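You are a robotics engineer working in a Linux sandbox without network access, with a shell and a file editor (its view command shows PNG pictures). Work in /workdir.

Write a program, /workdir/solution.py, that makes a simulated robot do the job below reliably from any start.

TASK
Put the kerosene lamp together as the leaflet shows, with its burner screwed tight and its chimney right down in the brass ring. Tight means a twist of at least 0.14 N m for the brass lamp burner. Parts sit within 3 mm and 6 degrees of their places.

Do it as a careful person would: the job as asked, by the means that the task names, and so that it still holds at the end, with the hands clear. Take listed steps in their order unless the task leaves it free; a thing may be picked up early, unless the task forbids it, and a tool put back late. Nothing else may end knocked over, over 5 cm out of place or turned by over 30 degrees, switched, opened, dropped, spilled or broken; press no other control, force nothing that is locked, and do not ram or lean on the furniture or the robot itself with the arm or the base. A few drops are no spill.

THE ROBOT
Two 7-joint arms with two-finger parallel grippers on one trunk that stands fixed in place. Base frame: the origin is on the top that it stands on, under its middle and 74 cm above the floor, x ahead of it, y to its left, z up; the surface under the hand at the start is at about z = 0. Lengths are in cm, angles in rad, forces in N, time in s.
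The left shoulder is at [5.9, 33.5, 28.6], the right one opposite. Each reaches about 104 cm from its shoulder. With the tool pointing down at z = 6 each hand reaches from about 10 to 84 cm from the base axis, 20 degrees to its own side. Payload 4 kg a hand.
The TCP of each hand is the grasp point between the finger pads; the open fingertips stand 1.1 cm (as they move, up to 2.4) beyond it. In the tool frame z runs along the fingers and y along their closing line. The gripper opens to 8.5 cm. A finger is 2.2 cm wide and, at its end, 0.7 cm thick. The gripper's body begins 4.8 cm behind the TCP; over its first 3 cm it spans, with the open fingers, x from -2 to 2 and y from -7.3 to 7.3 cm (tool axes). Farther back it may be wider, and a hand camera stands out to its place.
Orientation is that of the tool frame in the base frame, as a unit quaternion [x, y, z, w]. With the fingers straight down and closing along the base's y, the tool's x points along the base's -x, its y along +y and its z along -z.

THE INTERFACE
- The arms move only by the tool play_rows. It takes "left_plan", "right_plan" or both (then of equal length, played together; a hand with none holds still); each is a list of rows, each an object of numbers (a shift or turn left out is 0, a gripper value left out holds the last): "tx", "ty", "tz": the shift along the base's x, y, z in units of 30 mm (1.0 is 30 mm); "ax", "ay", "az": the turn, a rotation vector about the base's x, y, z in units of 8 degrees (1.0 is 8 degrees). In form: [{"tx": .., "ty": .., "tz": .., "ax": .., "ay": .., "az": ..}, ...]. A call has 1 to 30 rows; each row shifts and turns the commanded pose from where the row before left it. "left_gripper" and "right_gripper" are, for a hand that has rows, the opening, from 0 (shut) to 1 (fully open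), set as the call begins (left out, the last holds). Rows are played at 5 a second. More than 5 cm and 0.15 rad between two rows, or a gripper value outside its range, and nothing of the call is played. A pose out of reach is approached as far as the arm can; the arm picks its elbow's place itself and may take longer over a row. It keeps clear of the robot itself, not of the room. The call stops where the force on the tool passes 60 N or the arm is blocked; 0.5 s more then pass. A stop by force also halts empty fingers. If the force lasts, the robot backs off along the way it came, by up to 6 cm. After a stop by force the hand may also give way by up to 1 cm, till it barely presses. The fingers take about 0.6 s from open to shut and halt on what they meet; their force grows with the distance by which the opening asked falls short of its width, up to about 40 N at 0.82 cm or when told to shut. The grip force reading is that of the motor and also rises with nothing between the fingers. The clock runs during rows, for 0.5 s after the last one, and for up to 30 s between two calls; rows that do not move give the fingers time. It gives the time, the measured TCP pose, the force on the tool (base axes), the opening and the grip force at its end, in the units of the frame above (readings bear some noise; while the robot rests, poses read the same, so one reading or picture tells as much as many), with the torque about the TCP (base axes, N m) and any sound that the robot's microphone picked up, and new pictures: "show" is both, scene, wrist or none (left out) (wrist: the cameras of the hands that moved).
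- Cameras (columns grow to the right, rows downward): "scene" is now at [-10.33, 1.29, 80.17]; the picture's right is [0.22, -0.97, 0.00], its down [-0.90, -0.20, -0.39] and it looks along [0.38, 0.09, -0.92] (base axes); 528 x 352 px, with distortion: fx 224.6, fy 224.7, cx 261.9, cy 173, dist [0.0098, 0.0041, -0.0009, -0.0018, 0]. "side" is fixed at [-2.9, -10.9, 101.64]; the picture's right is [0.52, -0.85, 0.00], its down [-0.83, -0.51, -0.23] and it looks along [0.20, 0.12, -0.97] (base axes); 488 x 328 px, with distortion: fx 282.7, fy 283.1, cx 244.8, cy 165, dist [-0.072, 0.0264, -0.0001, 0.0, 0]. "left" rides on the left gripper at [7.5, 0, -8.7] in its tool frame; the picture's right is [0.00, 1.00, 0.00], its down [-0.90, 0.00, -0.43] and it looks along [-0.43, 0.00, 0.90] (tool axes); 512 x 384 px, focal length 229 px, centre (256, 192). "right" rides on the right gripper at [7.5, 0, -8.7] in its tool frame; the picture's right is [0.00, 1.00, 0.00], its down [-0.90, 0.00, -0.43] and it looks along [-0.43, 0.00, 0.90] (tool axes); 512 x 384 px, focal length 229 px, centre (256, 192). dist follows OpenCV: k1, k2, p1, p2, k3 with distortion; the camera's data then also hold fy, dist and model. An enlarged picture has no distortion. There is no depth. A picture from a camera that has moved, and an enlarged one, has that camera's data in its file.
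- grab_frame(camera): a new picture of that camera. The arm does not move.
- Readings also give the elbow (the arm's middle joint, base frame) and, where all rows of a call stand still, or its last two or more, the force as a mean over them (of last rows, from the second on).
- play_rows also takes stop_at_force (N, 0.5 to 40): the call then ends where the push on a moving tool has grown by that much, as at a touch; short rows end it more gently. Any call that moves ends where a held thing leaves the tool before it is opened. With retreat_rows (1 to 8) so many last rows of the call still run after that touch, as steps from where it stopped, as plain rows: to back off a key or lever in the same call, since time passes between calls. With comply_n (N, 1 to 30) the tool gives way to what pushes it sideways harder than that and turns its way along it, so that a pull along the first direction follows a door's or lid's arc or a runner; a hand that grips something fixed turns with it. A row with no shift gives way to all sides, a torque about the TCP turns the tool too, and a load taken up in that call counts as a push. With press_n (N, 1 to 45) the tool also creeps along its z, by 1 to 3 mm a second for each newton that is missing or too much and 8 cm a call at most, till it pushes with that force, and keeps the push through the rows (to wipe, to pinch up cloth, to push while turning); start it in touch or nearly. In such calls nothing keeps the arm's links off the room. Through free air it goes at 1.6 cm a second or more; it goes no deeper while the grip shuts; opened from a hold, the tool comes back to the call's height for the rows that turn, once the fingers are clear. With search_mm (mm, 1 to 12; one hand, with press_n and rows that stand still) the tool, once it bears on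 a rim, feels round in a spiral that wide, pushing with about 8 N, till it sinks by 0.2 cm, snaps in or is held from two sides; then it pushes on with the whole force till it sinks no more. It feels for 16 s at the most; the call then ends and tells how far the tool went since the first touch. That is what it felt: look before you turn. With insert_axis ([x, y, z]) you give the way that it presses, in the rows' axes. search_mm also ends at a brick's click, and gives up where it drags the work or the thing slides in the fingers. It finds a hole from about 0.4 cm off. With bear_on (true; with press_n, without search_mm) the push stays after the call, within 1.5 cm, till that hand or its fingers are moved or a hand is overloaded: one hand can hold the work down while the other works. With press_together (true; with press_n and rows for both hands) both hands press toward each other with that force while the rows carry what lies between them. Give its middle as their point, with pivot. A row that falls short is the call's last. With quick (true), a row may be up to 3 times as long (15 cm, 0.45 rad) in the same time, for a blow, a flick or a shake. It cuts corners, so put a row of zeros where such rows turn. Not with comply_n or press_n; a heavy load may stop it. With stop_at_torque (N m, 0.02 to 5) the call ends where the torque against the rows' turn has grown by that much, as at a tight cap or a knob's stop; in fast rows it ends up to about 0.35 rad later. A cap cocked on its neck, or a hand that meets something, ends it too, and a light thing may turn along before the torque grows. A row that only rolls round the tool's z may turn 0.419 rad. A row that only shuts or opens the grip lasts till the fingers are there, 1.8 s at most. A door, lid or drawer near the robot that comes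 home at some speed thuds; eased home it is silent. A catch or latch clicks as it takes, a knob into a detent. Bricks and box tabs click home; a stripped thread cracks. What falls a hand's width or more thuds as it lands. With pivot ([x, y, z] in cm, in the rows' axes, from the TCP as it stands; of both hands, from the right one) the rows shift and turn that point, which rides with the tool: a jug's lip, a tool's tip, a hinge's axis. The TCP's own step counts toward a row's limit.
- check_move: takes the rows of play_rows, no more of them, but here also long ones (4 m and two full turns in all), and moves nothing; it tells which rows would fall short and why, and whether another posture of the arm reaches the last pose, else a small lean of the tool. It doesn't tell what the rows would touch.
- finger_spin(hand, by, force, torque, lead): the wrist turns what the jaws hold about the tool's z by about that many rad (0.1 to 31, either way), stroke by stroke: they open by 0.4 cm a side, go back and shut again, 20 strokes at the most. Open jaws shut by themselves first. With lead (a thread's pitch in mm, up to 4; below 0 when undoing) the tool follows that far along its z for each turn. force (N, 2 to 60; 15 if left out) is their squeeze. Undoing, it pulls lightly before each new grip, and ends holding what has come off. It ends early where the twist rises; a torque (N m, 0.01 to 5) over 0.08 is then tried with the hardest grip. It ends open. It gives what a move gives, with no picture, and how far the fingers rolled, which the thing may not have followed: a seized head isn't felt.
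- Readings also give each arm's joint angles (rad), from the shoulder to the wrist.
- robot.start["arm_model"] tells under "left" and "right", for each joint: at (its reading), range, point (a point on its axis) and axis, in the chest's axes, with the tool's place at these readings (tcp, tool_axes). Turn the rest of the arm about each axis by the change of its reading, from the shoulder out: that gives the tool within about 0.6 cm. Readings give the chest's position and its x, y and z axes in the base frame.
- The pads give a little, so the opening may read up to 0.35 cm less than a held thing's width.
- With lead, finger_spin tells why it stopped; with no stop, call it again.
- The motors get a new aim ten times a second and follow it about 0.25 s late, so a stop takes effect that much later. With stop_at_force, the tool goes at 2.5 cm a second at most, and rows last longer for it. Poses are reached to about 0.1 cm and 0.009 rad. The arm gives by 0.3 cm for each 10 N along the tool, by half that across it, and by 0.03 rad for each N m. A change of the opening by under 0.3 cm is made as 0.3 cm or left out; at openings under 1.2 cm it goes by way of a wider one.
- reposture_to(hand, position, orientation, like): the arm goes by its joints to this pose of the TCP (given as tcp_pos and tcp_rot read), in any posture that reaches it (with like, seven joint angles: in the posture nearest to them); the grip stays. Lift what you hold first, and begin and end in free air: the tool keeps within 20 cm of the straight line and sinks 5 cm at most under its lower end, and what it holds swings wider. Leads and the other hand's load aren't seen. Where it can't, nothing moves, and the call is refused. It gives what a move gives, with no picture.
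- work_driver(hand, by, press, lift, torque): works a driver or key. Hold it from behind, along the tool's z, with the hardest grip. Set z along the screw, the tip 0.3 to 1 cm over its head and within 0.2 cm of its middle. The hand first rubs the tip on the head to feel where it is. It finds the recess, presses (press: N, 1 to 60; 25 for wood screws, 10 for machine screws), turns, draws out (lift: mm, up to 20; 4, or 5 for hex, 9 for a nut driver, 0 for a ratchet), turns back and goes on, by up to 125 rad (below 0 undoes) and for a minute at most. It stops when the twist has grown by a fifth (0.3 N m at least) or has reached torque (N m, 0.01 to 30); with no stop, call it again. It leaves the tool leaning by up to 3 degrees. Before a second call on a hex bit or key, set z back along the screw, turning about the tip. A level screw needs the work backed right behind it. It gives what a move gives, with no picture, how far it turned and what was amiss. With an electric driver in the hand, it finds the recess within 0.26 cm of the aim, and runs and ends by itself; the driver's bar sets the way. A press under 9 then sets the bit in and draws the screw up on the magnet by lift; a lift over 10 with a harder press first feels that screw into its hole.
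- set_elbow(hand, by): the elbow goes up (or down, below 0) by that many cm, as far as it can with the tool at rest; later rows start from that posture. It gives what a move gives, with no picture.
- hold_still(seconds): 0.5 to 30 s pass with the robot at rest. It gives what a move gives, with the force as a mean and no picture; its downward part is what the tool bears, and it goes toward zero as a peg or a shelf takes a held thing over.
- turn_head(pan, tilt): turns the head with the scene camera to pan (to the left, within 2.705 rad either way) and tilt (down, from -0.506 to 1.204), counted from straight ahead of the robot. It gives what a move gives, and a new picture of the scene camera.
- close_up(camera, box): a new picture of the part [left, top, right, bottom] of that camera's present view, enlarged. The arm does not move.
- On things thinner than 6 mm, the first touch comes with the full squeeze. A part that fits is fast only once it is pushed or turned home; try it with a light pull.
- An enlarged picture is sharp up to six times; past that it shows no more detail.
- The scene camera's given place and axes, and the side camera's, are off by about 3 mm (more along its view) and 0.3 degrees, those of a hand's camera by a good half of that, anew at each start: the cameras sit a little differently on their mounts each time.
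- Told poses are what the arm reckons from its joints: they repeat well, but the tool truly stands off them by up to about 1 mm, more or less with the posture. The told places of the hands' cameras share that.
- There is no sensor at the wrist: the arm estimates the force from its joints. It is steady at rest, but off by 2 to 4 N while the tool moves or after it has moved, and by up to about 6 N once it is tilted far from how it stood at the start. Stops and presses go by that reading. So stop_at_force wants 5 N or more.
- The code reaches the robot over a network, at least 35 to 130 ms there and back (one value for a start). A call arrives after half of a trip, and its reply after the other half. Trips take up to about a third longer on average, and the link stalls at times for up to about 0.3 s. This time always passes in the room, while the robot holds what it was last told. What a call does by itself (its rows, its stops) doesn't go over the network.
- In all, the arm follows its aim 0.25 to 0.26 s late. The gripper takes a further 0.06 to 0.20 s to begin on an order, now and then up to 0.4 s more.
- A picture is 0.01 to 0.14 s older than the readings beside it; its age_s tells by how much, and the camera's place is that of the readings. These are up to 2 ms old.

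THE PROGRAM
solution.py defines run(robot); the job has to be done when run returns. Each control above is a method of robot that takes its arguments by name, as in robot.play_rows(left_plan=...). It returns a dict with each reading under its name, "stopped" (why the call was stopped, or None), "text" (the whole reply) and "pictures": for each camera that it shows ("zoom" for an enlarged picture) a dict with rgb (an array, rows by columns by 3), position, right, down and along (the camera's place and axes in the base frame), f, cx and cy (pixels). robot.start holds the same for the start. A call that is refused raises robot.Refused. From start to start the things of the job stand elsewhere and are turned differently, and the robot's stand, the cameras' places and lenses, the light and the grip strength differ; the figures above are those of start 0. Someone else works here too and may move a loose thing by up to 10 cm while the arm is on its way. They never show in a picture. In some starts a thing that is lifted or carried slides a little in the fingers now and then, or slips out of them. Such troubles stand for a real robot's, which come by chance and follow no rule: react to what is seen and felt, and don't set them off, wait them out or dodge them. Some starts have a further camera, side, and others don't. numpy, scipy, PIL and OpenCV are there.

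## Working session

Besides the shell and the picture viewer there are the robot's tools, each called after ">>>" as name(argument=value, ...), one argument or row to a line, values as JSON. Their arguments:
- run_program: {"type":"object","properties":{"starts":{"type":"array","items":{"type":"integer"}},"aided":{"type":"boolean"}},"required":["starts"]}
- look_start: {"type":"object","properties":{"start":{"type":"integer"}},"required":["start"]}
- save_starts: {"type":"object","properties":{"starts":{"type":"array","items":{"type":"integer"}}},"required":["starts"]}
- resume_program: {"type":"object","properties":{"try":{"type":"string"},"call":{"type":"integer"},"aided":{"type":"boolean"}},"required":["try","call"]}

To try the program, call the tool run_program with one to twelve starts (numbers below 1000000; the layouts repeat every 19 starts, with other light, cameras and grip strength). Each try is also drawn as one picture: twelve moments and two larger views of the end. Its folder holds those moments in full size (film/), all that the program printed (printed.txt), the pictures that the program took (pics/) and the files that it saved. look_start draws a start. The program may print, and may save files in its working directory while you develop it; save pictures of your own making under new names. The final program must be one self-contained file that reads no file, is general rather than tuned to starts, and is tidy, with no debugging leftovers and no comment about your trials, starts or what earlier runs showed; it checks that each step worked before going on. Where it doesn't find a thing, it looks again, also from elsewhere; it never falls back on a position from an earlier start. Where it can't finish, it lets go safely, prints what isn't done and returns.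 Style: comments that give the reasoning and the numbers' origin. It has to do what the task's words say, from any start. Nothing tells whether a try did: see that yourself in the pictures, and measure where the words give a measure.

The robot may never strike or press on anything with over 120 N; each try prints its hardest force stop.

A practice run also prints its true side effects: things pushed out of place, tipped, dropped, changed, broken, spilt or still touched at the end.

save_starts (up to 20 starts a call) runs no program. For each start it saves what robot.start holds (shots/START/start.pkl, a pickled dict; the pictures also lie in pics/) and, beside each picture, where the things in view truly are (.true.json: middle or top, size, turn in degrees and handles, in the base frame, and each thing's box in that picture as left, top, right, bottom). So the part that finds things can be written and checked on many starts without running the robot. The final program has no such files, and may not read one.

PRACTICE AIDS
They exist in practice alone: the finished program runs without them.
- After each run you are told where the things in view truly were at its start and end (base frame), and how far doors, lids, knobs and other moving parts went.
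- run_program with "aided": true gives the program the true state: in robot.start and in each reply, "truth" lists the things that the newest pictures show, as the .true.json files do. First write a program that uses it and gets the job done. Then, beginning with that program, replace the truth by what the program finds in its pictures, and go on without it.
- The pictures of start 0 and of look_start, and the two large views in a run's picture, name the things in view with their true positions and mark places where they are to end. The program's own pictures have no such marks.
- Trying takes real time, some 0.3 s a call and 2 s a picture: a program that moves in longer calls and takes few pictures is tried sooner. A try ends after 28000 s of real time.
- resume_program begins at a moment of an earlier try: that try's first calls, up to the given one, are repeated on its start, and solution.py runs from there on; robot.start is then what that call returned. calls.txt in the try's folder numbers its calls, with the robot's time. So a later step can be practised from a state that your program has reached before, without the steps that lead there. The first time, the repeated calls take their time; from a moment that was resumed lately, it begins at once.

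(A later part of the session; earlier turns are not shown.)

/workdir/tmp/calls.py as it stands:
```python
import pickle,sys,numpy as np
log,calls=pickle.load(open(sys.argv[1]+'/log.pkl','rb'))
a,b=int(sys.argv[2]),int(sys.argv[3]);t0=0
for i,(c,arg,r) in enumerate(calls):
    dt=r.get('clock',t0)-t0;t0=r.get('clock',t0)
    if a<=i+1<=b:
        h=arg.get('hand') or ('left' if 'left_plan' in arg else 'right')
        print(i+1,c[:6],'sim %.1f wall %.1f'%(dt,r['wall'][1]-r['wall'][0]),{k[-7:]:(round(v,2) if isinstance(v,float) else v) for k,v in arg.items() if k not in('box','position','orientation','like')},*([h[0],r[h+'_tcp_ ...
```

View /workdir/tmp/a.png

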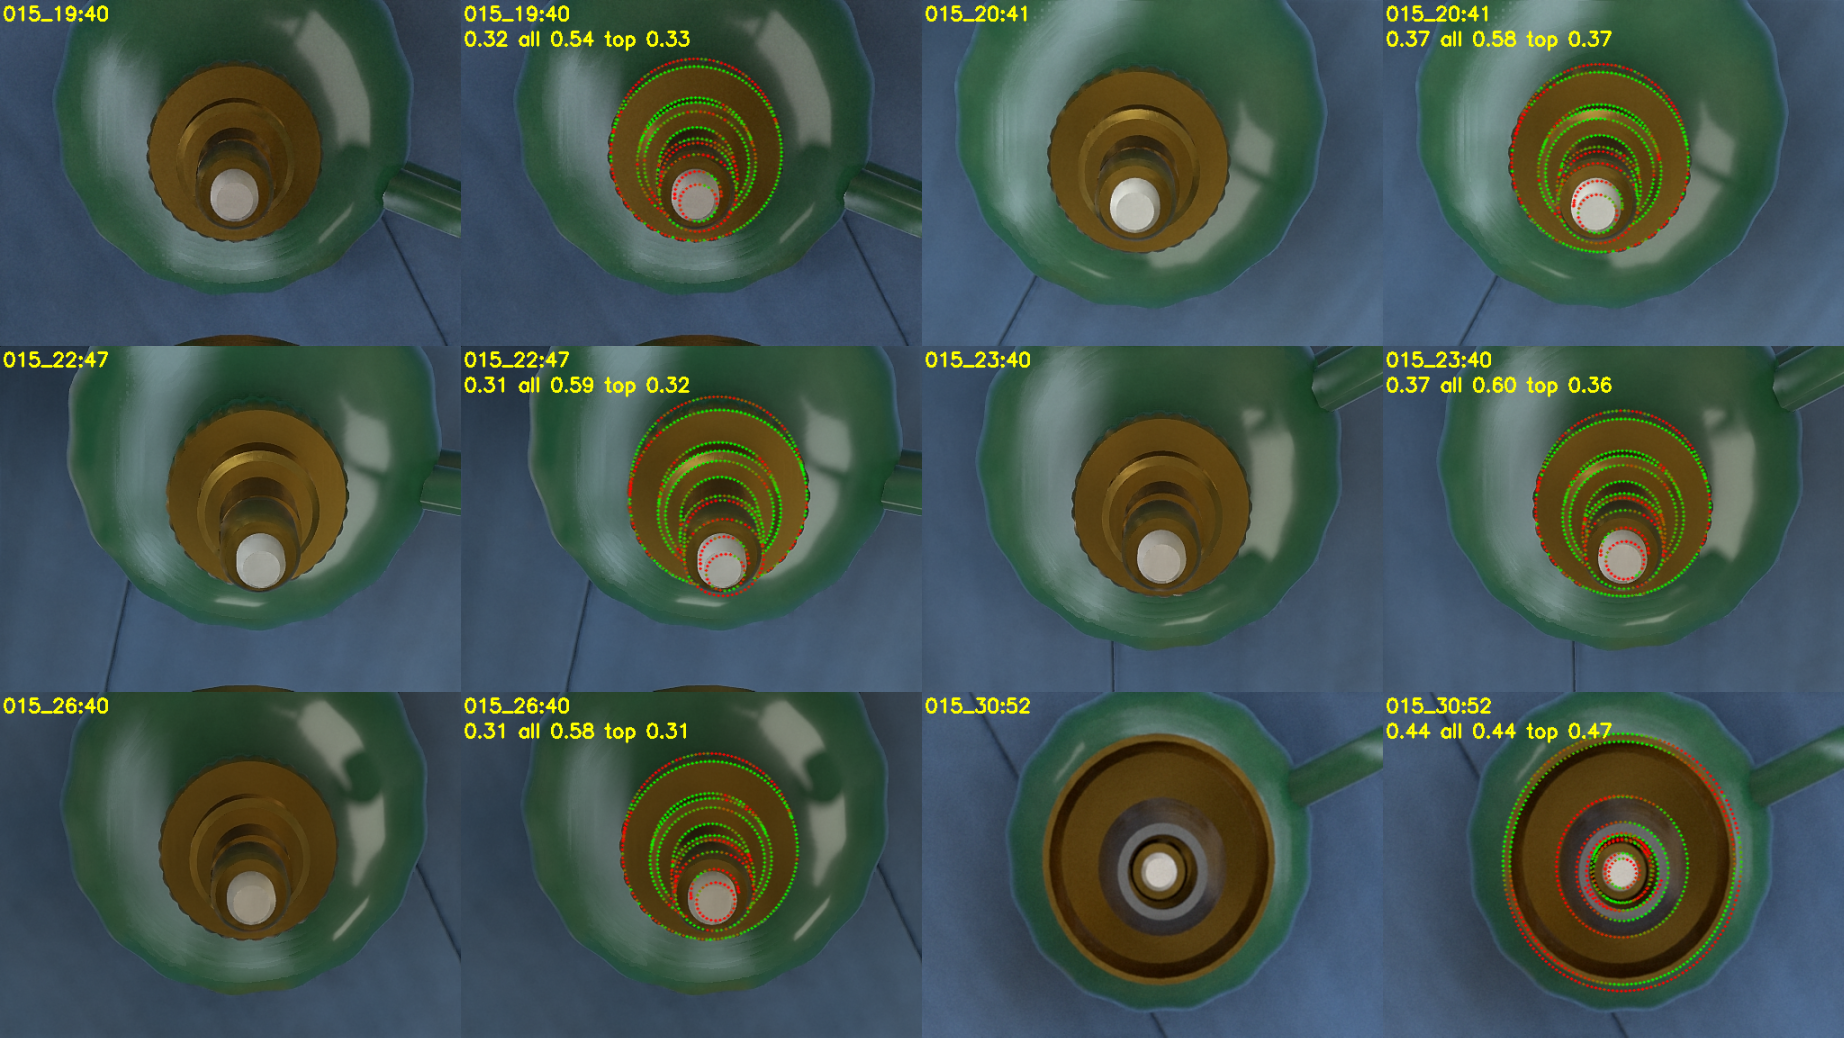

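```bash
cd /workdir && cut -c1-200 runs/015_start24/trace.txt | grep -v "sight_burner\|stroke ->" | head -75; python3 tmp/calls.py runs/015_start24 1 14 q | cut -c1-260
```

```text
  2   2.9 p-1   withdraw 
  3   3.7 p-1   withdraw 
  4   4.5 p-1   withdraw 
  5   5.5 p-1   withdraw 
  6   6.3 p-1   withdraw 
  9   8.8 p0    room -> (array([41.4 , -1.  , -0.06]), [50.8, -1.7, 13.3], -94.0)
  9   8.8 p0    park ('left',)
 12  19.9 p0    park ('right',)
 15  28.4 p1    room -> (array([41.4 , -1.  , -0.06]), [50.8, -1.7, 13.3], -94.0)
 21  28.4 p7     tiles -> ('scene', 6)
 22  28.4 p8     examine -> scene base 0.68 foot [ 23.55 -12.13  -0.16] tilt 0.0 ERR [ 0.61 -0.05 -0.16] ttilt 0 guess 0.90
 23  28.4 p9     examine -> scene ring 0.84 foot [ 26.48 -28.58   0.02] tilt 0.1 ERR [ 0.58 -0.08 -0.03] ttilt 0 guess 0.89
 24  28.4 p10    examine -> scene chimney 0.83 foot [ 38.05 -30.6    0.04] tilt 0.1 ERR [ 0.65 -0.09  0.04] ttilt 0 guess 0.74
 25  28.4 p11    examine -> scene dome 0.76 foot [35.37  2.94  0.13] tilt 0.1 ERR [0.47 0.04 0.13] ttilt 0 guess 0.67
 26  28.4 p12    examine -> scene burner 0.67 foot [24.67 29.99  2.2 ] tilt 0.0 ERR [ 0.47  0.09 -0.15] ttilt 0 guess 0.61
 27  28.4 p13    examine -> scene wick 0.59 foot [22.75 24.31  0.66] tilt 0.9 ERR [ 0.49 -0.    0.06] ttilt 0 guess 0.55
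 27  28.4 p13    picking -> ('burner', 'right', 'yaw -1.83 lean 0.00', True)
 31  43.0 p14     examine -> right burner 0.61 foot [24.34 29.9   2.43] tilt 0.1 ERR [0.14 0.   0.08] ttilt 0 guess 0.67
 33  44.9 p15     examine -> right burner 0.64 foot [24.33 29.87  2.31] tilt 0.2 ERR [ 0.13 -0.02 -0.04] ttilt 0 guess 0.61
 36  51.0 p15   pick -> ('gap', 3.8)
 38  55.8 p16    held -> burner 0.78 foot [ 22.72 -15.92  15.37] tilt 0.4 ERR [ 0.02 -0.01  0.02] ttilt 0 off [0.08 0.01 0.03] gap 3.8
 39  55.8 p17     examine -> right base 0.84 foot [ 22.99 -12.15  -0.02] tilt 0.0 ERR [ 0.06 -0.07 -0.02] ttilt 0 guess 0.68
 41  60.4 p17    stopped: stopped in row 7 (right hand): the force on the tool changed by as much as was asked; the 
 41  60.4 p17    release ('tcp', array([ 22.93, -12.15,  11.38]), 'foot', array([ 22.99, -12.13,   8.09]), 'F', [0.6, -1.1, 1.5])
 44  63.0 p18     on_lamp -> base 0.71 foot [ 23.   -12.21  -0.02] tilt 0.3 ERR [ 0.06 -0.11 -0.02] ttilt 0
 44  63.0 p18    seated -> (True, array([-0.04, -0.02, -0.  ]), [('burner', [22.9, -12.1, 10.2], 0, -109.0)])
 44  63.0 p18   screw 
 48  76.2 p19     examine -> left base 0.80 foot [ 23.08 -12.25   0.  ] tilt 0.0 ERR [ 0.14 -0.17  0.  ] ttilt 0 guess 0.84
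102 175.8 p30    picking -> ('wick', 'right', 'yaw -1.83 lean 0.00', True)
107 191.9 p31     examine -> right wick 0.65 foot [22.42 24.27  0.72] tilt 0.3 ERR [ 0.2  -0.04  0.12] ttilt 0 guess 0.59
109 193.5 p32     examine -> right wick 0.64 foot [22.42 24.29  0.66] tilt 0.4 ERR [ 0.2  -0.03  0.06] ttilt 0 guess 0.65
112 199.1 p32   pick -> ('gap', 1.37)
115 204.7 p33    held -> wick 0.70 foot [ 22.56 -14.52  15.48] tilt 0.7 ERR [0.09 0.01 0.08] ttilt 1 off [ 0.01 -0.04  0.09] gap 1.37
116 204.7 p34     examine -> right base 0.73 foot [ 23.1  -12.29   0.04] tilt 0.0 ERR [ 0.1  -0.06  0.04] ttilt 0 guess 0.80
119 213.4 p35     on_lamp -> base 0.30 foot [ 23.06 -12.29  -0.05] tilt 0.2 ERR [ 0.08 -0.07 -0.05] ttilt 0
119 213.4 p35    lamp_under -> False
119 213.4 p35    TROUBLE in set_on_lamp the lamp isn't under the wick
119 213.4 p35   withdraw 
122 216.7 p36    held -> wick 0.70 foot [ 22.57 -14.66  15.43] tilt 0.4 ERR [0.   0.04 0.03] ttilt 1 off [-0.03  0.02  0.01] gap 1.37
123 216.7 p37     examine -> right base 0.73 foot [ 23.08 -12.29   0.04] tilt 0.0 ERR [ 0.08 -0.07  0.04] ttilt 0 guess 0.73
126 225.4 p38     on_lamp -> base 0.55 foot [ 23.04 -12.23  -0.08] tilt 0.5 ERR [ 0.06 -0.03 -0.08] ttilt 0
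126 225.4 p38    lamp_under -> True
126 225.4 p38    release ('tcp', array([ 23.03, -12.3 ,  14.08]), 'foot', array([ 23.09, -12.24,   6.46]), 'F', [0.7, 0.2, 0.5])
129 227.9 p39     on_lamp -> base 0.59 foot [ 22.99 -12.2   -0.05] tilt 0.9 ERR [ 0.03 -0.02 -0.05] ttilt 0
129 227.9 p39    seated -> (True, array([ 0.1 , -0.07,  0.  ]), [('wick', [23.1, -12.3, 9.6], 0, -111.0)])
129 227.9 p39    picking -> ('ring', 'left', 'yaw -0.52 lean 0.00', True)
133 242.7 p40     examine -> left ring 0.87 foot [ 25.96 -28.81  -0.04] tilt 0.1 ERR [ 0.05 -0.3  -0.09] ttilt 0 guess 0.84
135 244.7 p41     examine -> left ring 0.83 foot [ 25.93 -28.76  -0.03] tilt 0.3 ERR [ 0.03 -0.26 -0.08] ttilt 0 guess 0.87
138 250.6 p41   pick -> ('gap', 5.62)
140 252.7 p42    held -> ring 0.80 foot [ 27.1  -13.57  15.54] tilt 0.4 ERR [ 0.1  -0.27 -0.01] ttilt 0 off [-0.07 -0.17 -0.06] gap 5.62
141 252.7 p43     examine -> left base 0.40 foot [ 23.06 -12.45   0.27] tilt 0.0 ERR [ 0.06 -0.23  0.27] ttilt 0 guess 0.73
141 252.7 p43     TROUBLE in confirm the base isn't where it was
141 252.7 p43   withdraw 
143 254.8 p44    examine -> left base 0.31 foot [ 23.11 -12.45   0.13] tilt 0.0 ERR [ 0.11 -0.22  0.13] ttilt 0 guess 0.73
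149 254.8 p50    tiles -> ('left', 6)
150 254.8 p51    examine -> left base 0.29 foot [ 23.12 -12.44   0.15] tilt 0.0 ERR [ 0.12 -0.22  0.15] ttilt 0 guess 0.65
151 254.8 p52    examine -> scene base 0.54 foot [ 23.48 -12.2    0.23] tilt 0.0 ERR [0.49 0.02 0.23] ttilt 0 guess 0.73
157 254.8 p58    tiles -> ('scene', 6)
158 254.8 p59    examine -> scene base 0.47 foot [ 23.5  -12.21   0.21] tilt 0.0 ERR [0.5  0.02 0.21] ttilt 0 guess 0.58
160 259.7 p60    held -> ring 0.80 foot [ 27.5  -13.51  15.76] tilt 0.3 ERR [ 0.1  -0.32 -0.09] ttilt 0 off [ 0.01 -0.05  0.03] gap 5.62
161 259.7 p61     examine -> left base 0.32 foot [ 23.09 -12.47   0.26] tilt 0.0 ERR [ 0.09 -0.24  0.26] ttilt 0 guess 0.54
161 259.7 p61     TROUBLE in confirm the base isn't where it was
161 259.7 p61   withdraw 
163 261.7 p62    examine -> left base 0.30 foot [ 23.12 -12.46   0.17] tilt 0.0 ERR [ 0.13 -0.23  0.17] ttilt 0 guess 0.54
169 261.7 p68    tiles -> ('left', 6)
170 261.7 p69    examine -> left base 0.33 foot [ 23.14 -12.46   0.11] tilt 0.0 ERR [ 0.14 -0.23  0.11] ttilt 0 guess 0.67
171 261.7 p70    examine -> scene base 0.50 foot [ 23.42 -12.18   0.37] tilt 0.0 ERR [0.43 0.05 0.37] ttilt 0 guess 0.54
177 261.7 p76    tiles -> ('scene', 6)
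178 261.7 p77    examine -> scene base 0.49 foot [ 23.5  -12.21   0.21] tilt 0.0 ERR [0.5  0.02 0.21] ttilt 0 guess 0.58
180 266.9 p78    held -> ring 0.80 foot [ 27.47 -13.42  15.81] tilt 0.5 ERR [ 0.07 -0.23 -0.04] ttilt 1 off [0.   0.05 0.04] gap 5.62
181 266.9 p79     examine -> left base 0.31 foot [ 23.09 -12.45   0.27] tilt 0.0 ERR [ 0.09 -0.22  0.27] ttilt 0 guess 0.50
181 266.9 p79     TROUBLE in confirm the base isn't where it was
181 266.9 p79   withdraw 
183 268.9 p80    examine -> left base 0.31 foot [ 23.11 -12.44   0.19] tilt 0.0 ERR [ 0.11 -0.22  0.19] ttilt 0 guess 0.50
189 268.9 p86    tiles -> ('left', 6)
1 turn_h sim 1.1 wall 3.8 {'pan': 0.0, 'tilt': 1.2} r [43.05, -52.1, 32.81] F [0.0, 0.2, 0.1] T [-0.03, 0.05, 0.01] 8.51 0.0 [-0.0, 0.3, 0.6, 1.5, -0.2, 1.4, -2.5] 
2 play_r sim 1.8 wall 4.9 {'ft_plan': 6} l [54.18, -3.71, 38.89] F [0.3, -0.8, 0.8] T [0.0, -0.02, 0.03] 8.51 0.1 [0.7, 0.9, 0.1, 0.2, -0.0, 2.1, 2.5] 
3 play_r sim 0.8 wall 2.4 {'ft_plan': 3} l [54.07, -3.67, 39.21] F [0.2, -0.9, 1.4] T [0.07, 0.08, -0.04] 8.51 0.1 [0.7, 0.9, 0.1, 0.2, -0.0, 2.1, 2.5] 
4 play_r sim 0.8 wall 2.1 {'ft_plan': 2} l [53.95, -3.59, 39.73] F [0.7, -0.4, 1.6] T [0.04, 0.12, 0.12] 8.51 0.1 [0.7, 0.9, 0.0, 0.2, -0.0, 2.0, 2.5] 
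5 play_r sim 1.0 wall 2.5 {'ft_plan': 2} l [53.87, -3.49, 40.11] F [0.9, -0.1, 1.1] T [0.1, 0.22, 0.01] 8.51 0.1 [0.7, 0.9, 0.0, 0.2, -0.0, 2.1, 2.5] 
6 play_r sim 0.8 wall 2.0 {'ft_plan': 2} l [53.76, -3.45, 40.42] F [0.4, 0.4, -0.1] T [-0.04, 0.1, -0.03] 8.51 0.1 [0.7, 0.9, 0.1, 0.2, -0.0, 2.0, 2.5] 
7 play_r sim 0.8 wall 2.9 {'ft_plan': 2} l [53.68, -3.33, 40.75] F [0.9, 0.6, 0.6] T [-0.07, 0.13, -0.1] 8.51 0.0 [0.7, 0.9, 0.1, 0.2, -0.0, 2.1, 2.5] 
8 play_r sim 1.7 wall 3.4 {'ht_plan': 5} r [43.02, -52.1, 42.06] F [-0.4, -0.3, -1.0] T [-0.17, -0.14, 0.2] 8.51 0.1 [-0.0, 0.3, 0.7, 1.2, -0.2, 1.7, -2.5] 
9 close_ sim 0.0 wall 1.5 {'camera': 'scene'}
10 play_r sim 7.1 wall 15.1 {'ft_plan': 30} l [42.84, 31.18, 41.85] F [1.3, -1.7, 0.4] T [0.45, 0.14, 0.14] 8.51 0.1 [0.5, 0.1, 0.5, 1.4, -0.1, 1.7, 0.3] 
11 play_r sim 1.8 wall 5.1 {'ft_plan': 6} l [40.99, 33.02, 41.98] F [1.2, -2.2, 0.0] T [0.48, 0.16, 0.02] 8.51 0.1 [0.5, 0.1, 0.5, 1.4, -0.0, 1.6, 0.1] 
12 repost sim 2.2 wall 5.5 {'hand': 'left'} l [41.01, 32.99, 41.97] F [1.3, -1.8, 0.5] T [0.29, 0.23, 0.06] 8.51 0.0 [0.1, 0.1, 0.1, 1.4, -0.0, 1.6, 0.0] 
13 play_r sim 6.7 wall 17.3 {'ht_plan': 30} r [41.5, -34.21, 42.05] F [-0.5, -1.8, -0.3] T [0.18, -0.15, 0.06] 8.51 0.2 [0.1, 0.1, 0.1, 1.4, -0.0, 1.6, -0.2] 
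14 play_r sim 1.8 wall 5.4 {'ht_plan': 6} r [41.07, -32.99, 42.01] F [0.7, -0.9, -1.0] T [0.03, 0.03, 0.13] 8.51 0.1 [0.1, 0.1, 0.1, 1.4, -0.0, 1.6, 0.0] 
```

View /workdir/runs/015_start24/film.png

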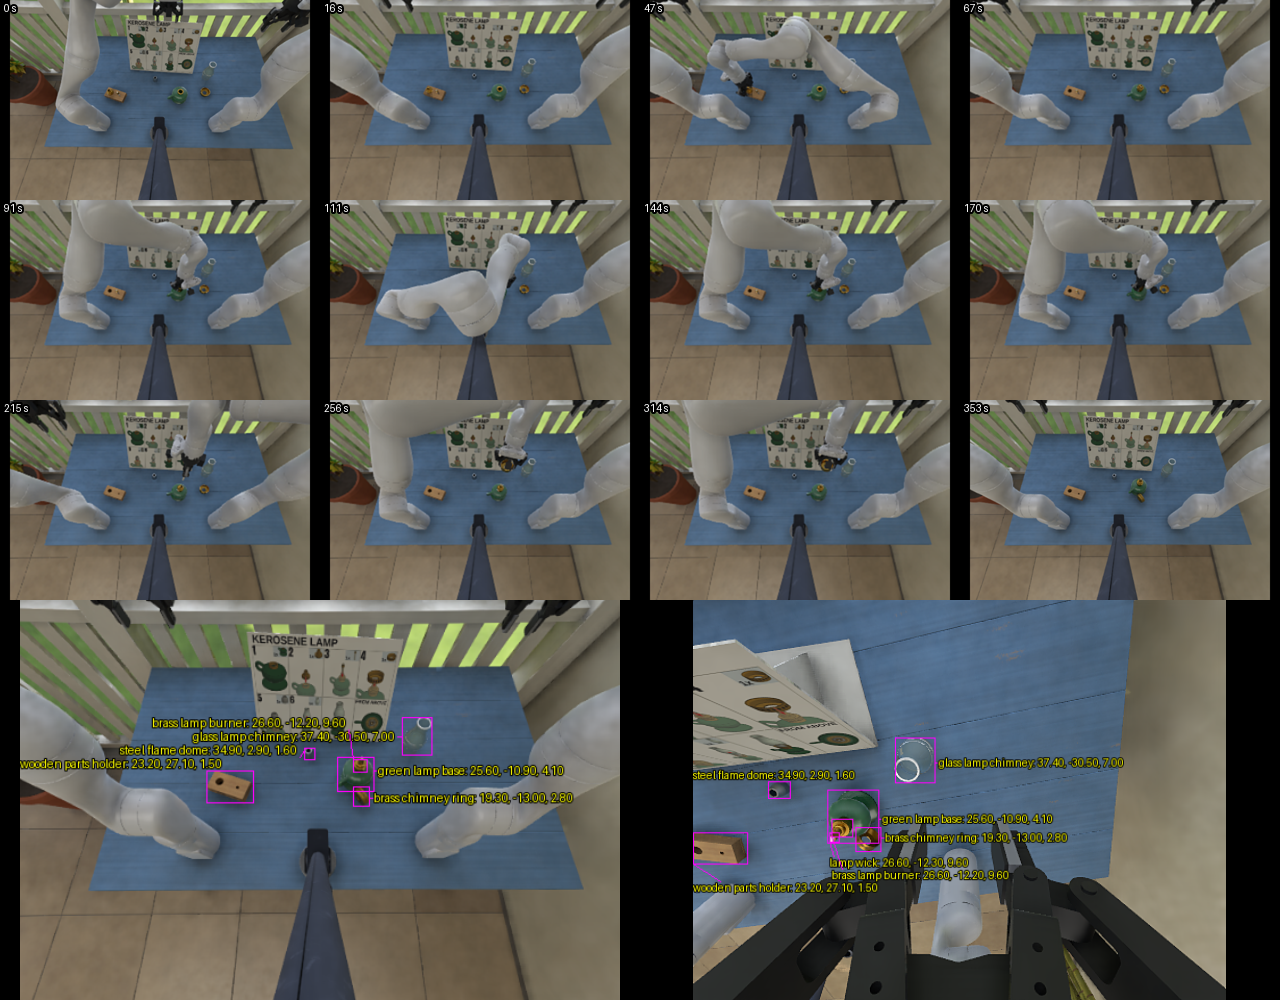

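```bash
cd /workdir && cut -c1-210 runs/015_start27/trace.txt | grep -v "sight_burner\|stroke ->" | sed -n '28,75p'; echo; cut -c1-210 runs/015_start29/trace.txt | grep -v "sight_burner\|stroke ->" | sed -n '/picking -> (.chimney/,$p' | head -50;  grep "sight_burner\|stroke ->" runs/015_start29/trace.txt | cut -c1-200
```

```text
105 172.5 p31    picking -> ('wick', 'right', 'yaw -1.57 lean 0.00', True)
109 186.4 p32     examine -> right wick 0.65 foot [ 9.56 10.16  0.62] tilt 0.4 ERR [-0.14 -0.07  0.02] ttilt 0 guess 0.60
111 187.8 p33     examine -> right wick 0.64 foot [ 9.56 10.14  0.56] tilt 0.4 ERR [-0.14 -0.09 -0.04] ttilt 0 guess 0.65
114 193.0 p33   pick -> ('gap', 1.31)
116 195.8 p34    held -> wick 0.69 foot [ 14.74 -13.32  15.32] tilt 0.7 ERR [-0.21 -0.12 -0.08] ttilt 1 off [-0.06 -0.12 -0.08] gap 1.31
117 195.8 p35     examine -> right base 0.73 foot [ 14.49 -11.04  -0.05] tilt 0.0 ERR [-0.21 -0.09 -0.05] ttilt 0 guess 0.82
120 204.2 p36     on_lamp -> base 0.52 foot [ 14.56 -11.07  -0.17] tilt 0.4 ERR [-0.17 -0.11 -0.17] ttilt 0
120 204.2 p36    lamp_under -> True
120 204.2 p36    release ('tcp', array([ 14.68, -10.94,  14.21]), 'foot', array([ 14.53, -11.05,   6.4 ]), 'F', [0.2, -1.2, 0.4])
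123 206.5 p37     on_lamp -> base 0.57 foot [ 14.6  -11.1   -0.08] tilt 0.7 ERR [-0.14 -0.12 -0.08] ttilt 0
123 206.5 p37    seated -> (True, array([-0.1 ,  0.06,  0.  ]), [('wick', [14.6, -10.9, 9.6], 0, -105.0)])
123 206.5 p37    picking -> ('ring', 'left', 'yaw 2.36 lean 0.00', True)
127 220.4 p38     examine -> left ring 0.87 foot [ 34.2  -25.93  -0.13] tilt 0.1 ERR [ 0.2   0.17 -0.18] ttilt 0 guess 0.83
129 222.3 p39     examine -> left ring 0.86 foot [ 34.14 -25.94  -0.06] tilt 0.1 ERR [ 0.13  0.16 -0.11] ttilt 0 guess 0.87
132 228.0 p39   pick -> ('gap', 5.63)
134 232.8 p40    held -> ring 0.84 foot [11.57 -7.94 15.82] tilt 0.4 ERR [ 0.06  0.16 -0.03] ttilt 0 off [0.11 0.09 0.42] gap 5.59
135 232.8 p41     examine -> left base 0.46 foot [ 14.8  -10.77   0.25] tilt 0.0 ERR [0.1  0.19 0.25] ttilt 0 guess 0.73
138 241.1 p42     on_lamp -> base 0.66 foot [ 14.79 -10.78  -0.01] tilt 0.1 ERR [ 0.08  0.18 -0.01] ttilt 0
138 241.1 p42    lamp_under -> True
138 241.1 p42    release ('tcp', array([ 14.65, -10.82,  10.86]), 'foot', array([ 14.77, -10.76,   8.96]), 'F', [0.2, 0.4, 2.3])
141 244.1 p43     on_lamp -> base 0.68 foot [ 14.81 -10.77  -0.05] tilt 0.1 ERR [ 0.11  0.18 -0.05] ttilt 0
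141 244.1 p43    seated -> (False, array([ 0.  , -0.04,  0.05]), [('ring', [14.7, -11.0, 10.4], 0, 146.0)])
141 244.1 p43    TROUBLE in set_on_lamp the ring doesn't sit on its seat
141 244.1 p43   withdraw 
142 246.3 p43    picking -> ('ring', 'left', 'yaw 1.57 lean 0.00', True)
144 249.0 p44     examine -> left ring 0.78 foot [ 14.92 -10.84   9.34] tilt 0.2 ERR [ 0.21  0.16 -0.11] ttilt 0 guess 0.80
146 250.3 p45     examine -> left ring 0.77 foot [ 14.91 -10.83   9.36] tilt 0.2 ERR [ 0.2   0.17 -0.09] ttilt 0 guess 0.78
149 255.4 p45   pick -> ('gap', 5.59)
151 256.6 p46    held -> ring 0.69 foot [14.95 -6.59 15.72] tilt 0.3 ERR [ 0.15  0.11 -0.03] ttilt 0 off [ 0.15 -0.   -0.  ] gap 5.59
152 256.6 p47     examine -> left base 0.59 foot [ 14.99 -10.87   0.28] tilt 0.0 ERR [0.17 0.07 0.28] ttilt 0 guess 0.46
154 265.1 p47    stopped: stopped in row 29 (left hand): the force on the tool changed by as much as was asked; the 
154 265.1 p47    release ('tcp', array([ 14.88, -10.83,  11.68]), 'foot', array([ 15.03, -10.84,   9.36]), 'F', [0.1, 0.8, 1.2])
157 267.4 p48     on_lamp -> base 0.64 foot [ 15.05 -10.83  -0.11] tilt 0.2 ERR [ 0.22  0.11 -0.11] ttilt 0
157 267.4 p48    seated -> (False, array([-0.02, -0.06,  0.05]), [('ring', [14.8, -11.0, 10.4], 0, 146.0)])
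157 267.4 p48    TROUBLE in set_on_lamp the ring doesn't sit on its seat
157 267.4 p48   withdraw 
158 269.7 p48    picking -> ('ring', 'right', 'yaw -1.83 lean 0.09', True)
161 281.0 p49     examine -> right ring 0.79 foot [ 14.66 -11.07   9.24] tilt 0.0 ERR [-0.14 -0.07 -0.21] ttilt 0 guess 0.79
163 282.3 p50     examine -> right ring 0.75 foot [ 14.62 -11.15   9.22] tilt 0.2 ERR [-0.18 -0.15 -0.23] ttilt 0 guess 0.79
166 287.8 p50   pick -> ('gap', 5.73)
168 289.0 p51    held -> ring 0.74 foot [ 13.99 -14.37  15.82] tilt 0.4 ERR [-0.22 -0.17 -0.13] ttilt 1 off [-0.11  0.08  0.06] gap 5.73
169 289.0 p52     examine -> right base 0.30 foot [ 14.57 -11.01  -0.1 ] tilt 0.0 ERR [-0.16 -0.06 -0.1 ] ttilt 0 guess 0.59
169 289.0 p52     TROUBLE in confirm the base isn't where it was
169 289.0 p52   withdraw 
171 290.8 p53    examine -> right base 0.34 foot [ 14.53 -10.99  -0.05] tilt 0.0 ERR [-0.19 -0.05 -0.05] ttilt 0 guess 0.59
175 290.8 p57    tiles -> ('right', 4)
176 290.8 p58    examine -> right base 0.43 foot [ 14.55 -10.85   0.51] tilt 0.0 ERR [-0.18  0.09  0.51] ttilt 0 guess 0.69
177 290.8 p59    examine -> scene base 0.39 foot [ 15.16 -11.24   0.28] tilt 0.0 ERR [ 0.43 -0.29  0.28] ttilt 0 guess 0.59

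176 296.5 p52    picking -> ('chimney', 'right', 'yaw -3.14 lean 0.00', True)
179 306.6 p53     examine -> right chimney 0.80 foot [ 31.95 -33.55   0.01] tilt 0.1 ERR [-0.04 -0.05  0.01] ttilt 0 guess 0.84
181 307.8 p54     examine -> right chimney 0.81 foot [ 31.94 -33.57   0.02] tilt 0.1 ERR [-0.04 -0.07  0.02] ttilt 0 guess 0.80
184 313.9 p54   pick -> ('gap', 3.8)
186 319.0 p55    held -> chimney 0.78 foot [ 12.88 -16.24  15.68] tilt 0.2 ERR [-0.04 -0.03  0.08] ttilt 0 off [-0.01 -0.04  0.03] gap 3.8
187 319.0 p56     examine -> right base 0.46 foot [ 18.35 -19.33   0.67] tilt 0.0 ERR [-0.05 -0.13  0.67] ttilt 0 guess 0.72
189 327.4 p56    stopped: stopped in row 27 (right hand): the force on the tool changed by as much as was asked; the
189 327.4 p56    release ('tcp', array([ 18.41, -19.21,  23.73]), 'foot', array([ 18.35, -19.34,   9.76]), 'F', [1.3, -0.6, 2.5])
192 329.6 p57     on_lamp -> base 0.64 foot [ 18.74 -19.34   0.11] tilt 0.8 ERR [ 0.28 -0.14  0.11] ttilt 0
192 329.6 p57    seated -> (False, array([ 0. , -0.1,  0. ]), [('chimney', [18.4, -19.3, 16.7], 0, 151.0)])
192 329.6 p57    TROUBLE in set_on_lamp the chimney doesn't sit on its seat
192 329.6 p57   withdraw 
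192 329.6 p57    picking -> ('chimney', 'right', 'yaw -2.36 lean 0.00', True)
194 334.3 p58     examine -> right chimney 0.78 foot [ 18.42 -19.33   9.73] tilt 0.1 ERR [ 0.04 -0.03  0.03] ttilt 0 guess 0.84
196 335.5 p59     examine -> right chimney 0.82 foot [ 18.41 -19.35   9.75] tilt 0.1 ERR [ 0.02 -0.05  0.05] ttilt 0 guess 0.78
199 341.0 p59   pick -> ('gap', 3.84)
201 342.4 p60    held -> chimney 0.74 foot [ 14.   -23.59  16.09] tilt 0.5 ERR [ 0.05 -0.03 -0.01] ttilt 0 off [-0.01  0.01 -0.04] gap 3.84
202 342.4 p61     examine -> right base 0.53 foot [ 18.38 -19.31   0.29] tilt 0.0 ERR [-0.02 -0.11  0.29] ttilt 0 guess 0.46
204 350.8 p61    stopped: stopped in row 27 (right hand): the force on the tool changed by as much as was asked; the
204 350.8 p61    release ('tcp', array([ 18.37, -19.25,  23.76]), 'foot', array([ 18.49, -19.31,   9.72]), 'F', [0.6, 0.8, 0.2])
207 353.1 p62     on_lamp -> base 0.77 foot [ 18.38 -19.34   0.01] tilt 0.1 ERR [-0.01 -0.14  0.01] ttilt 0
207 353.1 p62    seated -> (True, array([ 0. , -0.1,  0. ]), [('chimney', [18.4, -19.3, 16.7], 0, 151.0)])
207 353.1 p62   park ('right',)
 46  78.6 p20    sight_burner -> (array([ 18.43, -19.21,   8.35]), array([0.03, 0.19, 0.2 ]), [('base', [16.7, -19.4, 4.1], 0, 2.0), ('burner', [18.4, -19.4, 10.2], 0, 72.0)])
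 48  81.1 p21    sight_burner -> (array([ 18.41, -19.43,   8.31]), array([ 0.01, -0.03,  0.16]), [('base', [16.7, -19.4, 4.1], 0, 2.0), ('burner', [18.4, -19.4, 10.2], 0, 72.0)])
 49  81.1 p22    sight_burner -> (array([ 18.44, -19.31,   8.32]), array([0.04, 0.09, 0.17]), [('base', [16.7, -19.4, 4.1], 0, 2.0), ('burner', [18.4, -19.4, 10.2], 0, 72.0)])
 53  89.7 p22    stroke -> asked 2.30 turned 2.30 twist 0.03 press 15.0 z 10.72
 55  92.3 p23    sight_burner -> (array([ 18.42, -19.3 ,   8.26]), array([0.02, 0.  , 0.21]), [('base', [16.7, -19.4, 4.1], 0, 2.0), ('burner', [18.4, -19.3, 10.1], 0, -52.0)])
 59 101.2 p23    stroke -> asked 2.30 turned 2.30 twist 0.03 press 15.0 z 10.42
 61 103.8 p24    sight_burner -> (array([ 18.42, -19.3 ,   8.17]), array([ 0.02, -0.  ,  0.22]), [('base', [16.7, -19.4, 4.1], 0, 3.0), ('burner', [18.4, -19.3, 10.0], 0, -171.0)])
 65 112.9 p24    stroke -> asked 2.30 turned 2.29 twist 0.01 press 15.0 z 10.46
 67 115.6 p25    sight_burner -> (array([ 18.36, -19.2 ,   8.13]), array([-0.04,  0.1 ,  0.18]), [('base', [16.7, -19.3, 4.1], 0, 3.0), ('burner', [18.4, -19.3, 10.0], 0, 69.0)])
 71 124.6 p25    stroke -> asked 2.30 turned 2.30 twist 0.04 press 15.0 z 10.20
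 73 127.2 p26    sight_burner -> (array([ 18.37, -19.19,   8.05]), array([-0.03,  0.01,  0.2 ]), [('base', [16.7, -19.3, 4.1], 0, 3.0), ('burner', [18.4, -19.2, 9.9], 0, -52.0)])
 77 135.7 p26    stroke -> asked 2.30 turned 2.29 twist 0.00 press 15.0 z 10.30
 79 138.3 p27    sight_burner -> (array([ 18.36, -19.18,   7.98]), array([-0.04,  0.02,  0.23]), [('base', [16.7, -19.3, 4.1], 0, 3.0), ('burner', [18.4, -19.2, 9.8], 0, -172.0)])
 83 147.3 p27    stroke -> asked 2.30 turned 2.30 twist 0.03 press 15.0 z 10.11
 85 149.9 p28    sight_burner -> (array([ 18.36, -19.2 ,   7.92]), array([-0.04, -0.  ,  0.17]), [('base', [16.7, -19.3, 4.1], 0, 3.0), ('burner', [18.4, -19.2, 9.8], 0, 68.0)])
 89 158.6 p28    stroke -> asked 2.30 turned 2.30 twist 0.05 press 15.0 z 9.88
 91 161.2 p29    sight_burner -> (array([ 18.37, -19.16,   7.88]), array([-0.03,  0.04,  0.23]), [('base', [16.7, -19.3, 4.1], 0, 3.0), ('burner', [18.4, -19.2, 9.7], 0, -51.0)])
 95 169.5 p29    stroke -> asked 2.11 turned 2.11 twist 0.04 press 15.0 z 10.50
 97 170.5 p30    sight_burner -> (array([ 18.4 , -19.19,   7.81]), array([0.  , 0.01, 0.26]), [('base', [16.7, -19.3, 4.1], 0, 3.0), ('burner', [18.4, -19.2, 9.6], 0, -172.0)])
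101 177.3 p30    stroke -> asked 0.45 turned 0.45 twist 0.04 press 15.0 z 10.60
103 178.3 p31    sight_burner -> (array([ 18.39, -19.19,   7.82]), array([-0.01,  0.01,  0.27]), [('base', [16.7, -19.3, 4.1], 0, 3.0), ('burner', [18.4, -19.2, 9.6], 0, 159.0)])
107 185.1 p31    stroke -> asked 0.45 turned 0.45 twist 0.02 press 15.0 z 10.56
109 186.1 p32    sight_burner -> (array([ 18.4 , -19.19,   7.77]), array([-0.  ,  0.01,  0.22]), [('base', [16.7, -19.3, 4.1], 0, 3.0), ('burner', [18.4, -19.2, 9.6], 0, 129.0)])
113 193.1 p32    stroke -> asked 0.45 turned 0.45 twist 0.04 press 15.0 z 10.58
115 194.0 p33    sight_burner -> (array([ 18.45, -19.17,   7.77]), array([0.05, 0.03, 0.22]), [('base', [16.7, -19.3, 4.1], 0, 3.0), ('burner', [18.4, -19.2, 9.6], 0, 99.0)])
119 201.2 p33    stroke -> asked 0.45 turned 0.44 twist 0.25 press 15.0 z 10.36
121 202.0 p34    sight_burner -> (array([ 18.45, -19.19,   7.75]), array([0.05, 0.01, 0.2 ]), [('base', [16.7, -19.3, 4.1], 0, 2.0), ('burner', [18.4, -19.2, 9.6], 0, 72.0)])
125 208.3 p34    stroke -> asked 0.25 turned 0.24 twist 0.24 press 15.0 z 10.06
126 208.3 p35    sight_burner -> (array([ 18.42, -19.23,   7.74]), array([0.02, 0.07, 0.19]), [('base', [16.7, -19.2, 4.1], 0, 0.0), ('burner', [18.4, -19.3, 9.6], 0, 69.0)])
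```

```bash
cd /workdir && cut -c1-190 runs/015_start25/trace.txt | grep -v "sight_burner\|stroke ->" | sed -n '/picking -> (.chimney/,$p' | head -110
```

```text
144 241.4 p47    picking -> ('chimney', 'left', 'yaw 2.36 lean 0.00', True)
149 257.1 p48     examine -> left chimney 0.81 foot [ 22.36 -28.41   0.21] tilt 0.1 ERR [ 0.04 -0.32  0.21] ttilt 0 guess 0.77
151 258.5 p49     examine -> left chimney 0.83 foot [ 22.36 -28.39   0.19] tilt 0.1 ERR [ 0.05 -0.3   0.19] ttilt 0 guess 0.81
154 264.1 p49    stopped: stopped in row 6 (left hand): the held thing left the tool; the commanded pose is now the 
154 264.1 p49    TROUBLE in pick the left hand stopped on its way: stopped in row 6 (left hand): the held thing left the tool; the commanded pose is now the measured one
154 264.1 p49   withdraw 
156 265.4 p50    examine -> left chimney 0.39 foot [ 32.46 -27.     3.52] tilt 86.2 ERR [-5.93 11.23  0.78] ttilt 101 guess 0.83
165 265.4 p59    tiles -> ('left', 9)
166 265.4 p60    examine -> left chimney 0.49 foot [35.59 36.83  3.8 ] tilt 87.0 ERR [-2.79 74.6   0.97] ttilt 101 guess 0.63
167 265.4 p61    examine -> left chimney 0.49 foot [35.57 36.73  3.4 ] tilt 87.0 ERR [-2.8  74.5   0.57] ttilt 101 guess 0.61
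168 265.4 p62    examine -> left chimney 0.49 foot [35.59 36.78  3.78] tilt 87.0 ERR [-2.78 74.55  0.95] ttilt 101 guess 0.57
169 265.4 p63    examine -> left chimney 0.44 foot [15.5  31.53  5.38] tilt 102.6 ERR [-15.93  76.56   0.65] ttilt 101 guess 0.57
169 265.4 p63    picking -> ('chimney', 'left', 'yaw -3.08 lean 0.30', False)
172 309.1 p64     examine -> left chimney 0.28 foot [37.34 31.87  3.08] tilt 85.1 ERR [-0.88 71.55  0.47] ttilt 101 guess 0.49
172 309.1 p64     TROUBLE in confirm the chimney isn't where it was
172 309.1 p64   withdraw 
179 311.3 p70    tiles -> ('left', 6)
180 311.3 p71    examine -> left chimney 0.48 foot [28.45 38.74 12.62] tilt 174.0 ERR [-3.38 76.34  2.46] ttilt 101 guess 0.69
181 311.3 p72    examine -> left chimney 0.29 foot [ 1.04 44.77  3.26] tilt 90.0 ERR [-30.59  75.97   0.06] ttilt 101 guess 0.52
182 311.3 p73    examine -> left chimney 0.48 foot [-10.72  35.37   4.02] tilt 97.7 ERR [-39.45  79.97  -0.12] ttilt 101 guess 0.51
183 311.3 p74    examine -> left chimney 0.43 foot [-1.81 51.74  3.37] tilt 90.0 ERR [-33.45  82.94   0.18] ttilt 101 guess 0.47
183 311.3 p74    picking -> ('chimney', 'right', 'yaw -1.05 lean -1.00', False)
187 359.1 p75     examine -> right chimney 0.40 foot [17.3  36.97  5.74] tilt 101.6 ERR [-7.4  73.69  1.14] ttilt 101 guess 0.48
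187 359.1 p75     TROUBLE in confirm the chimney isn't where it was
187 359.1 p75   withdraw 
189 361.3 p76    examine -> right chimney 0.50 foot [17.2  37.56  5.33] tilt 99.4 ERR [-7.45 74.29  0.99] ttilt 101 guess 0.48
195 361.3 p82    tiles -> ('right', 6)
196 361.3 p83    examine -> right chimney 0.52 foot [16.46 34.17  5.21] tilt 99.4 ERR [-8.2  70.9   0.87] ttilt 101 guess 0.58
197 361.3 p84    examine -> right chimney 0.50 foot [44.18 78.43  3.67] tilt 89.9 ERR [ 19.1  113.61   0.48] ttilt 101 guess 0.58
198 361.3 p85    examine -> right chimney 0.55 foot [43.29 27.48  3.27] tilt 79.9 ERR [ 5.15 67.14  1.29] ttilt 101 guess 0.56
198 361.3 p85    picking -> ('chimney', 'right', 'yaw -0.21 lean 0.30', False)
201 402.4 p86     examine -> right chimney 0.30 foot [23.45 33.08 -0.24] tilt 68.3 ERR [-1.6  69.89 -0.85] ttilt 101 guess 0.55
201 402.4 p86     TROUBLE in confirm the chimney isn't where it was
201 402.4 p86   withdraw 
203 404.6 p87    examine -> right chimney 0.32 foot [23.11 33.23  0.8 ] tilt 73.7 ERR [-1.73 69.99 -0.43] ttilt 101 guess 0.55
209 404.6 p93    tiles -> ('right', 6)
210 404.6 p94    examine -> right chimney 0.48 foot [67.64 50.55  4.21] tilt 84.1 ERR [37.27 81.86  1.72] ttilt 101 guess 0.60
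211 404.6 p95    examine -> right chimney 0.47 foot [67.69 50.56  4.17] tilt 84.2 ERR [37.32 81.88  1.68] ttilt 101 guess 0.55
212 404.6 p96    examine -> right chimney 0.47 foot [67.14 26.54  4.62] tilt 97.9 ERR [33.86 71.41  0.45] ttilt 101 guess 0.55
213 404.6 p97    examine -> right chimney 0.44 foot [44.75  0.5   5.6 ] tilt 99.1 ERR [10.13 32.59  1.29] ttilt 101 guess 0.52
213 404.6 p97    picking -> ('chimney', 'left', 'yaw 1.72 lean 0.45', False)
217 452.2 p98     examine -> left chimney 0.28 foot [79.49 44.33  3.37] tilt 93.9 ERR [41.11 82.51 -0.31] ttilt 101 guess 0.48
217 452.2 p98     TROUBLE in confirm the chimney isn't where it was
217 452.2 p98   withdraw 
219 454.2 p99    examine -> left chimney 0.40 foot [60.27 43.22  2.38] tilt 90.2 ERR [35.71 79.9  -0.85] ttilt 101 guess 0.48
221 454.2 p101   tiles -> ('left', 2)
222 454.2 p102   examine -> left chimney 0.31 foot [20.67 57.78  4.66] tilt 100.0 ERR [-16.4   99.91   0.24] ttilt 101 guess 0.53
223 454.2 p103   examine -> left chimney 0.36 foot [43.97 62.27  3.64] tilt 101.3 ERR [  8.98 106.31  -0.93] ttilt 101 guess 0.52
224 454.2 p104   examine -> left chimney 0.27 foot [35.04 57.45  4.62] tilt 101.1 ERR [ -1.57 100.12   0.08] ttilt 101 guess 0.48
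225 454.2 p105   examine -> left chimney 0.30 foot [24.94 58.35  4.6 ] tilt 101.0 ERR [-11.65 101.05   0.07] ttilt 101 guess 0.47
226 454.2 p106   examine -> scene chimney 0.53 foot [70.79 28.27  2.71] tilt 79.2 ERR [37.17 72.98  0.82] ttilt 101 guess 0.48
232 454.2 p112   tiles -> ('scene', 6)
233 454.2 p113   examine -> scene chimney 0.73 foot [ 26.79 -32.74   4.77] tilt 102.0 ERR [0.16 0.55 0.12] ttilt 101 guess 0.70
233 454.2 p113   picking -> ('chimney', 'right', 'yaw -0.80 lean 0.00', False)
235 524.6 p114    examine -> right chimney 0.71 foot [ 26.97 -33.26   4.33] tilt 101.6 ERR [ 0.33  0.   -0.28] ttilt 101 guess 0.73
237 526.1 p115    examine -> right chimney 0.70 foot [ 26.98 -33.29   4.12] tilt 101.0 ERR [ 0.35 -0.04 -0.41] ttilt 101 guess 0.71
240 533.5 p115  pick -> ('gap', 3.8)
240 533.5 p115  set_aside 
241 533.5 p116   held -> chimney 0.68 foot [ 27.07 -33.12  19.7 ] tilt 100.4 ERR [ 0.34  0.01 -0.37] ttilt 101 off [0.04 0.18 0.03] gap 3.8
243 537.3 p117   held -> chimney 0.66 foot [ 55.29 -12.87  18.14] tilt 86.2 ERR [ 0.32 -0.14 -0.2 ] ttilt 86 off [-0.02  0.05 -0.77] gap 3.76
245 542.3 p117   stopped: stopped in row 11 (right hand): the force on the tool changed by as much as was asked; the
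245 542.3 p117   release ('tcp', array([ 58.27, -25.02,   4.84]), 'foot', array([ 55.35, -12.94,   2.93]), 'F', [-1.2, -0.1, 0.0])
251 545.2 p121   tiles -> ('right', 4)
252 545.2 p122   examine -> right chimney 0.72 foot [ 55.36 -13.96   4.13] tilt 99.6 ERR [ 0.31 -0.04 -0.24] ttilt 101 guess 0.77
252 545.2 p122   picking -> ('chimney', 'right', 'yaw -1.31 lean 0.00', False)
254 577.1 p123    examine -> right chimney 0.71 foot [ 55.39 -14.14   4.01] tilt 100.9 ERR [ 0.33 -0.19 -0.51] ttilt 101 guess 0.72
256 578.6 p124    examine -> right chimney 0.73 foot [ 55.35 -14.05   4.37] tilt 101.5 ERR [ 0.3  -0.08 -0.22] ttilt 101 guess 0.71
259 585.9 p124  pick -> ('gap', 3.83)
259 585.9 p124  set_aside 
260 585.9 p125   held -> chimney 0.71 foot [ 55.42 -14.    19.76] tilt 100.4 ERR [ 0.3  -0.15 -0.3 ] ttilt 101 off [ 0.11  0.07 -0.15] gap 3.83
262 587.7 p126   held -> chimney 0.70 foot [ 55.22 -12.89  19.  ] tilt 90.2 ERR [ 0.3  -0.15 -0.23] ttilt 90 off [-0.01  0.02 -0.01] gap 3.83
264 592.5 p126   stopped: stopped in row 11 (right hand): the force on the tool changed by as much as was asked; the
264 592.5 p126   release ('tcp', array([ 58.17, -24.94,   4.42]), 'foot', array([ 55.12, -12.88,   3.16]), 'F', [-0.2, -0.3, 0.7])
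270 595.2 p130   tiles -> ('right', 4)
271 595.2 p131   examine -> right chimney 0.50 foot [ 65.5  -45.92   4.27] tilt 94.9 ERR [  5.69 -22.71   0.47] ttilt 101 guess 0.56
272 595.2 p132   examine -> right chimney 0.40 foot [ 68.21 -49.26   4.14] tilt 93.8 ERR [  8.25 -26.9    0.47] ttilt 101 guess 0.51
273 595.2 p133   examine -> right chimney 0.37 foot [ 48.82 -13.35   4.56] tilt 101.7 ERR [-0.79  2.39 -0.06] ttilt 101 guess 0.50
274 595.2 p134   examine -> right chimney 0.41 foot [ 39.94 -51.23   2.58] tilt 86.2 ERR [ -6.11 -30.19  -0.16] ttilt 101 guess 0.49
274 595.2 p134   picking -> ('chimney', 'right', 'yaw 2.92 lean 0.00', False)
276 633.7 p135    examine -> right chimney 0.45 foot [ 64.64 -44.63   3.05] tilt 82.4 ERR [  4.7  -22.91   0.78] ttilt 101 guess 0.50
278 635.7 p136    examine -> right chimney 0.49 foot [ 64.82 -46.82   4.24] tilt 82.7 ERR [  4.87 -25.07   1.93] ttilt 101 guess 0.45
281 640.8 p136   TROUBLE in pick the jaws stand at 0.0 cm, not at the part's width
281 640.8 p136  withdraw 
284 644.3 p137   examine -> right chimney 0.47 foot [ 64.55 -48.13   4.4 ] tilt 85.5 ERR [  4.57 -26.37   1.75] ttilt 101 guess 0.49
288 644.3 p141   tiles -> ('right', 4)
289 644.3 p142   examine -> right chimney 0.68 foot [ 50.02 -15.75   4.06] tilt 100.1 ERR [ 0.22 -0.15 -0.36] ttilt 101 guess 0.69
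289 644.3 p142   picking -> ('chimney', 'right', 'yaw -1.09 lean 0.00', False)
291 680.8 p143    examine -> right chimney 0.74 foot [ 50.18 -15.69   4.22] tilt 101.4 ERR [ 0.39 -0.05 -0.36] ttilt 101 guess 0.68
293 682.2 p144    examine -> right chimney 0.73 foot [ 50.15 -15.67   4.23] tilt 101.2 ERR [ 0.37 -0.03 -0.33] ttilt 101 guess 0.74
296 688.8 p144  pick -> ('gap', 3.8)
296 688.8 p144  set_aside 
297 688.8 p145   held -> chimney 0.65 foot [ 50.08 -15.44  19.67] tilt 100.5 ERR [ 0.27 -0.09 -0.3 ] ttilt 101 off [-0.09  0.14 -0.09] gap 3.8
299 690.8 p146   held -> chimney 0.66 foot [ 55.32 -12.77  18.87] tilt 90.0 ERR [ 0.31 -0.17 -0.33] ttilt 90 off [ 0.03 -0.    0.01] gap 3.8
301 695.8 p146   stopped: stopped in row 11 (right hand): the force on the tool changed by as much as was asked; the
301 695.8 p146   release ('tcp', array([ 58.2 , -25.18,   4.34]), 'foot', array([ 55.28, -12.94,   3.15]), 'F', [-0.6, 0.4, -0.3])
307 698.7 p150   tiles -> ('right', 4)
308 698.7 p151   examine -> right chimney 0.58 foot [ 55.1  -21.1   13.48] tilt 179.6 ERR [-1.81 -0.95  3.28] ttilt 101 guess 0.60
308 698.7 p151   picking -> ('chimney', 'right', 'yaw -1.31 lean -1.00', False)
310 733.4 p152    examine -> right chimney 0.38 foot [ 44.63 -22.66   3.48] tilt 89.5 ERR [-5.28 -2.15  0.34] ttilt 101 guess 0.58
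310 733.4 p152    TROUBLE in confirm the chimney isn't where it was
310 733.4 p152  withdraw 
312 735.5 p153   examine -> right chimney 0.36 foot [ 44.73 -24.6    3.69] tilt 88.1 ERR [-5.21 -3.72  0.72] ttilt 101 guess 0.58
318 735.5 p159   tiles -> ('right', 6)
319 735.5 p160   examine -> right chimney 0.63 foot [ 55.37 -13.29   4.08] tilt 100.5 ERR [ 0.09  0.22 -0.4 ] ttilt 101 guess 0.70
319 735.5 p160   picking -> ('chimney', 'right', 'yaw -1.33 lean 0.00', False)
321 770.2 p161    examine -> right chimney 0.72 foot [ 55.64 -13.69   3.94] tilt 100.9 ERR [ 0.32 -0.18 -0.59] ttilt 101 guess 0.63
323 771.7 p162    examine -> right chimney 0.73 foot [ 55.6  -13.63   4.29] tilt 101.2 ERR [ 0.33 -0.1  -0.28] ttilt 101 guess 0.72
326 778.8 p162  pick -> ('gap', 3.8)
326 778.8 p162  set_aside 
327 778.8 p163   held -> chimney 0.66 foot [ 55.75 -13.46  19.67] tilt 100.4 ERR [ 0.28 -0.15 -0.3 ] ttilt 101 off [ 0.06  0.07 -0.07] gap 3.8
```

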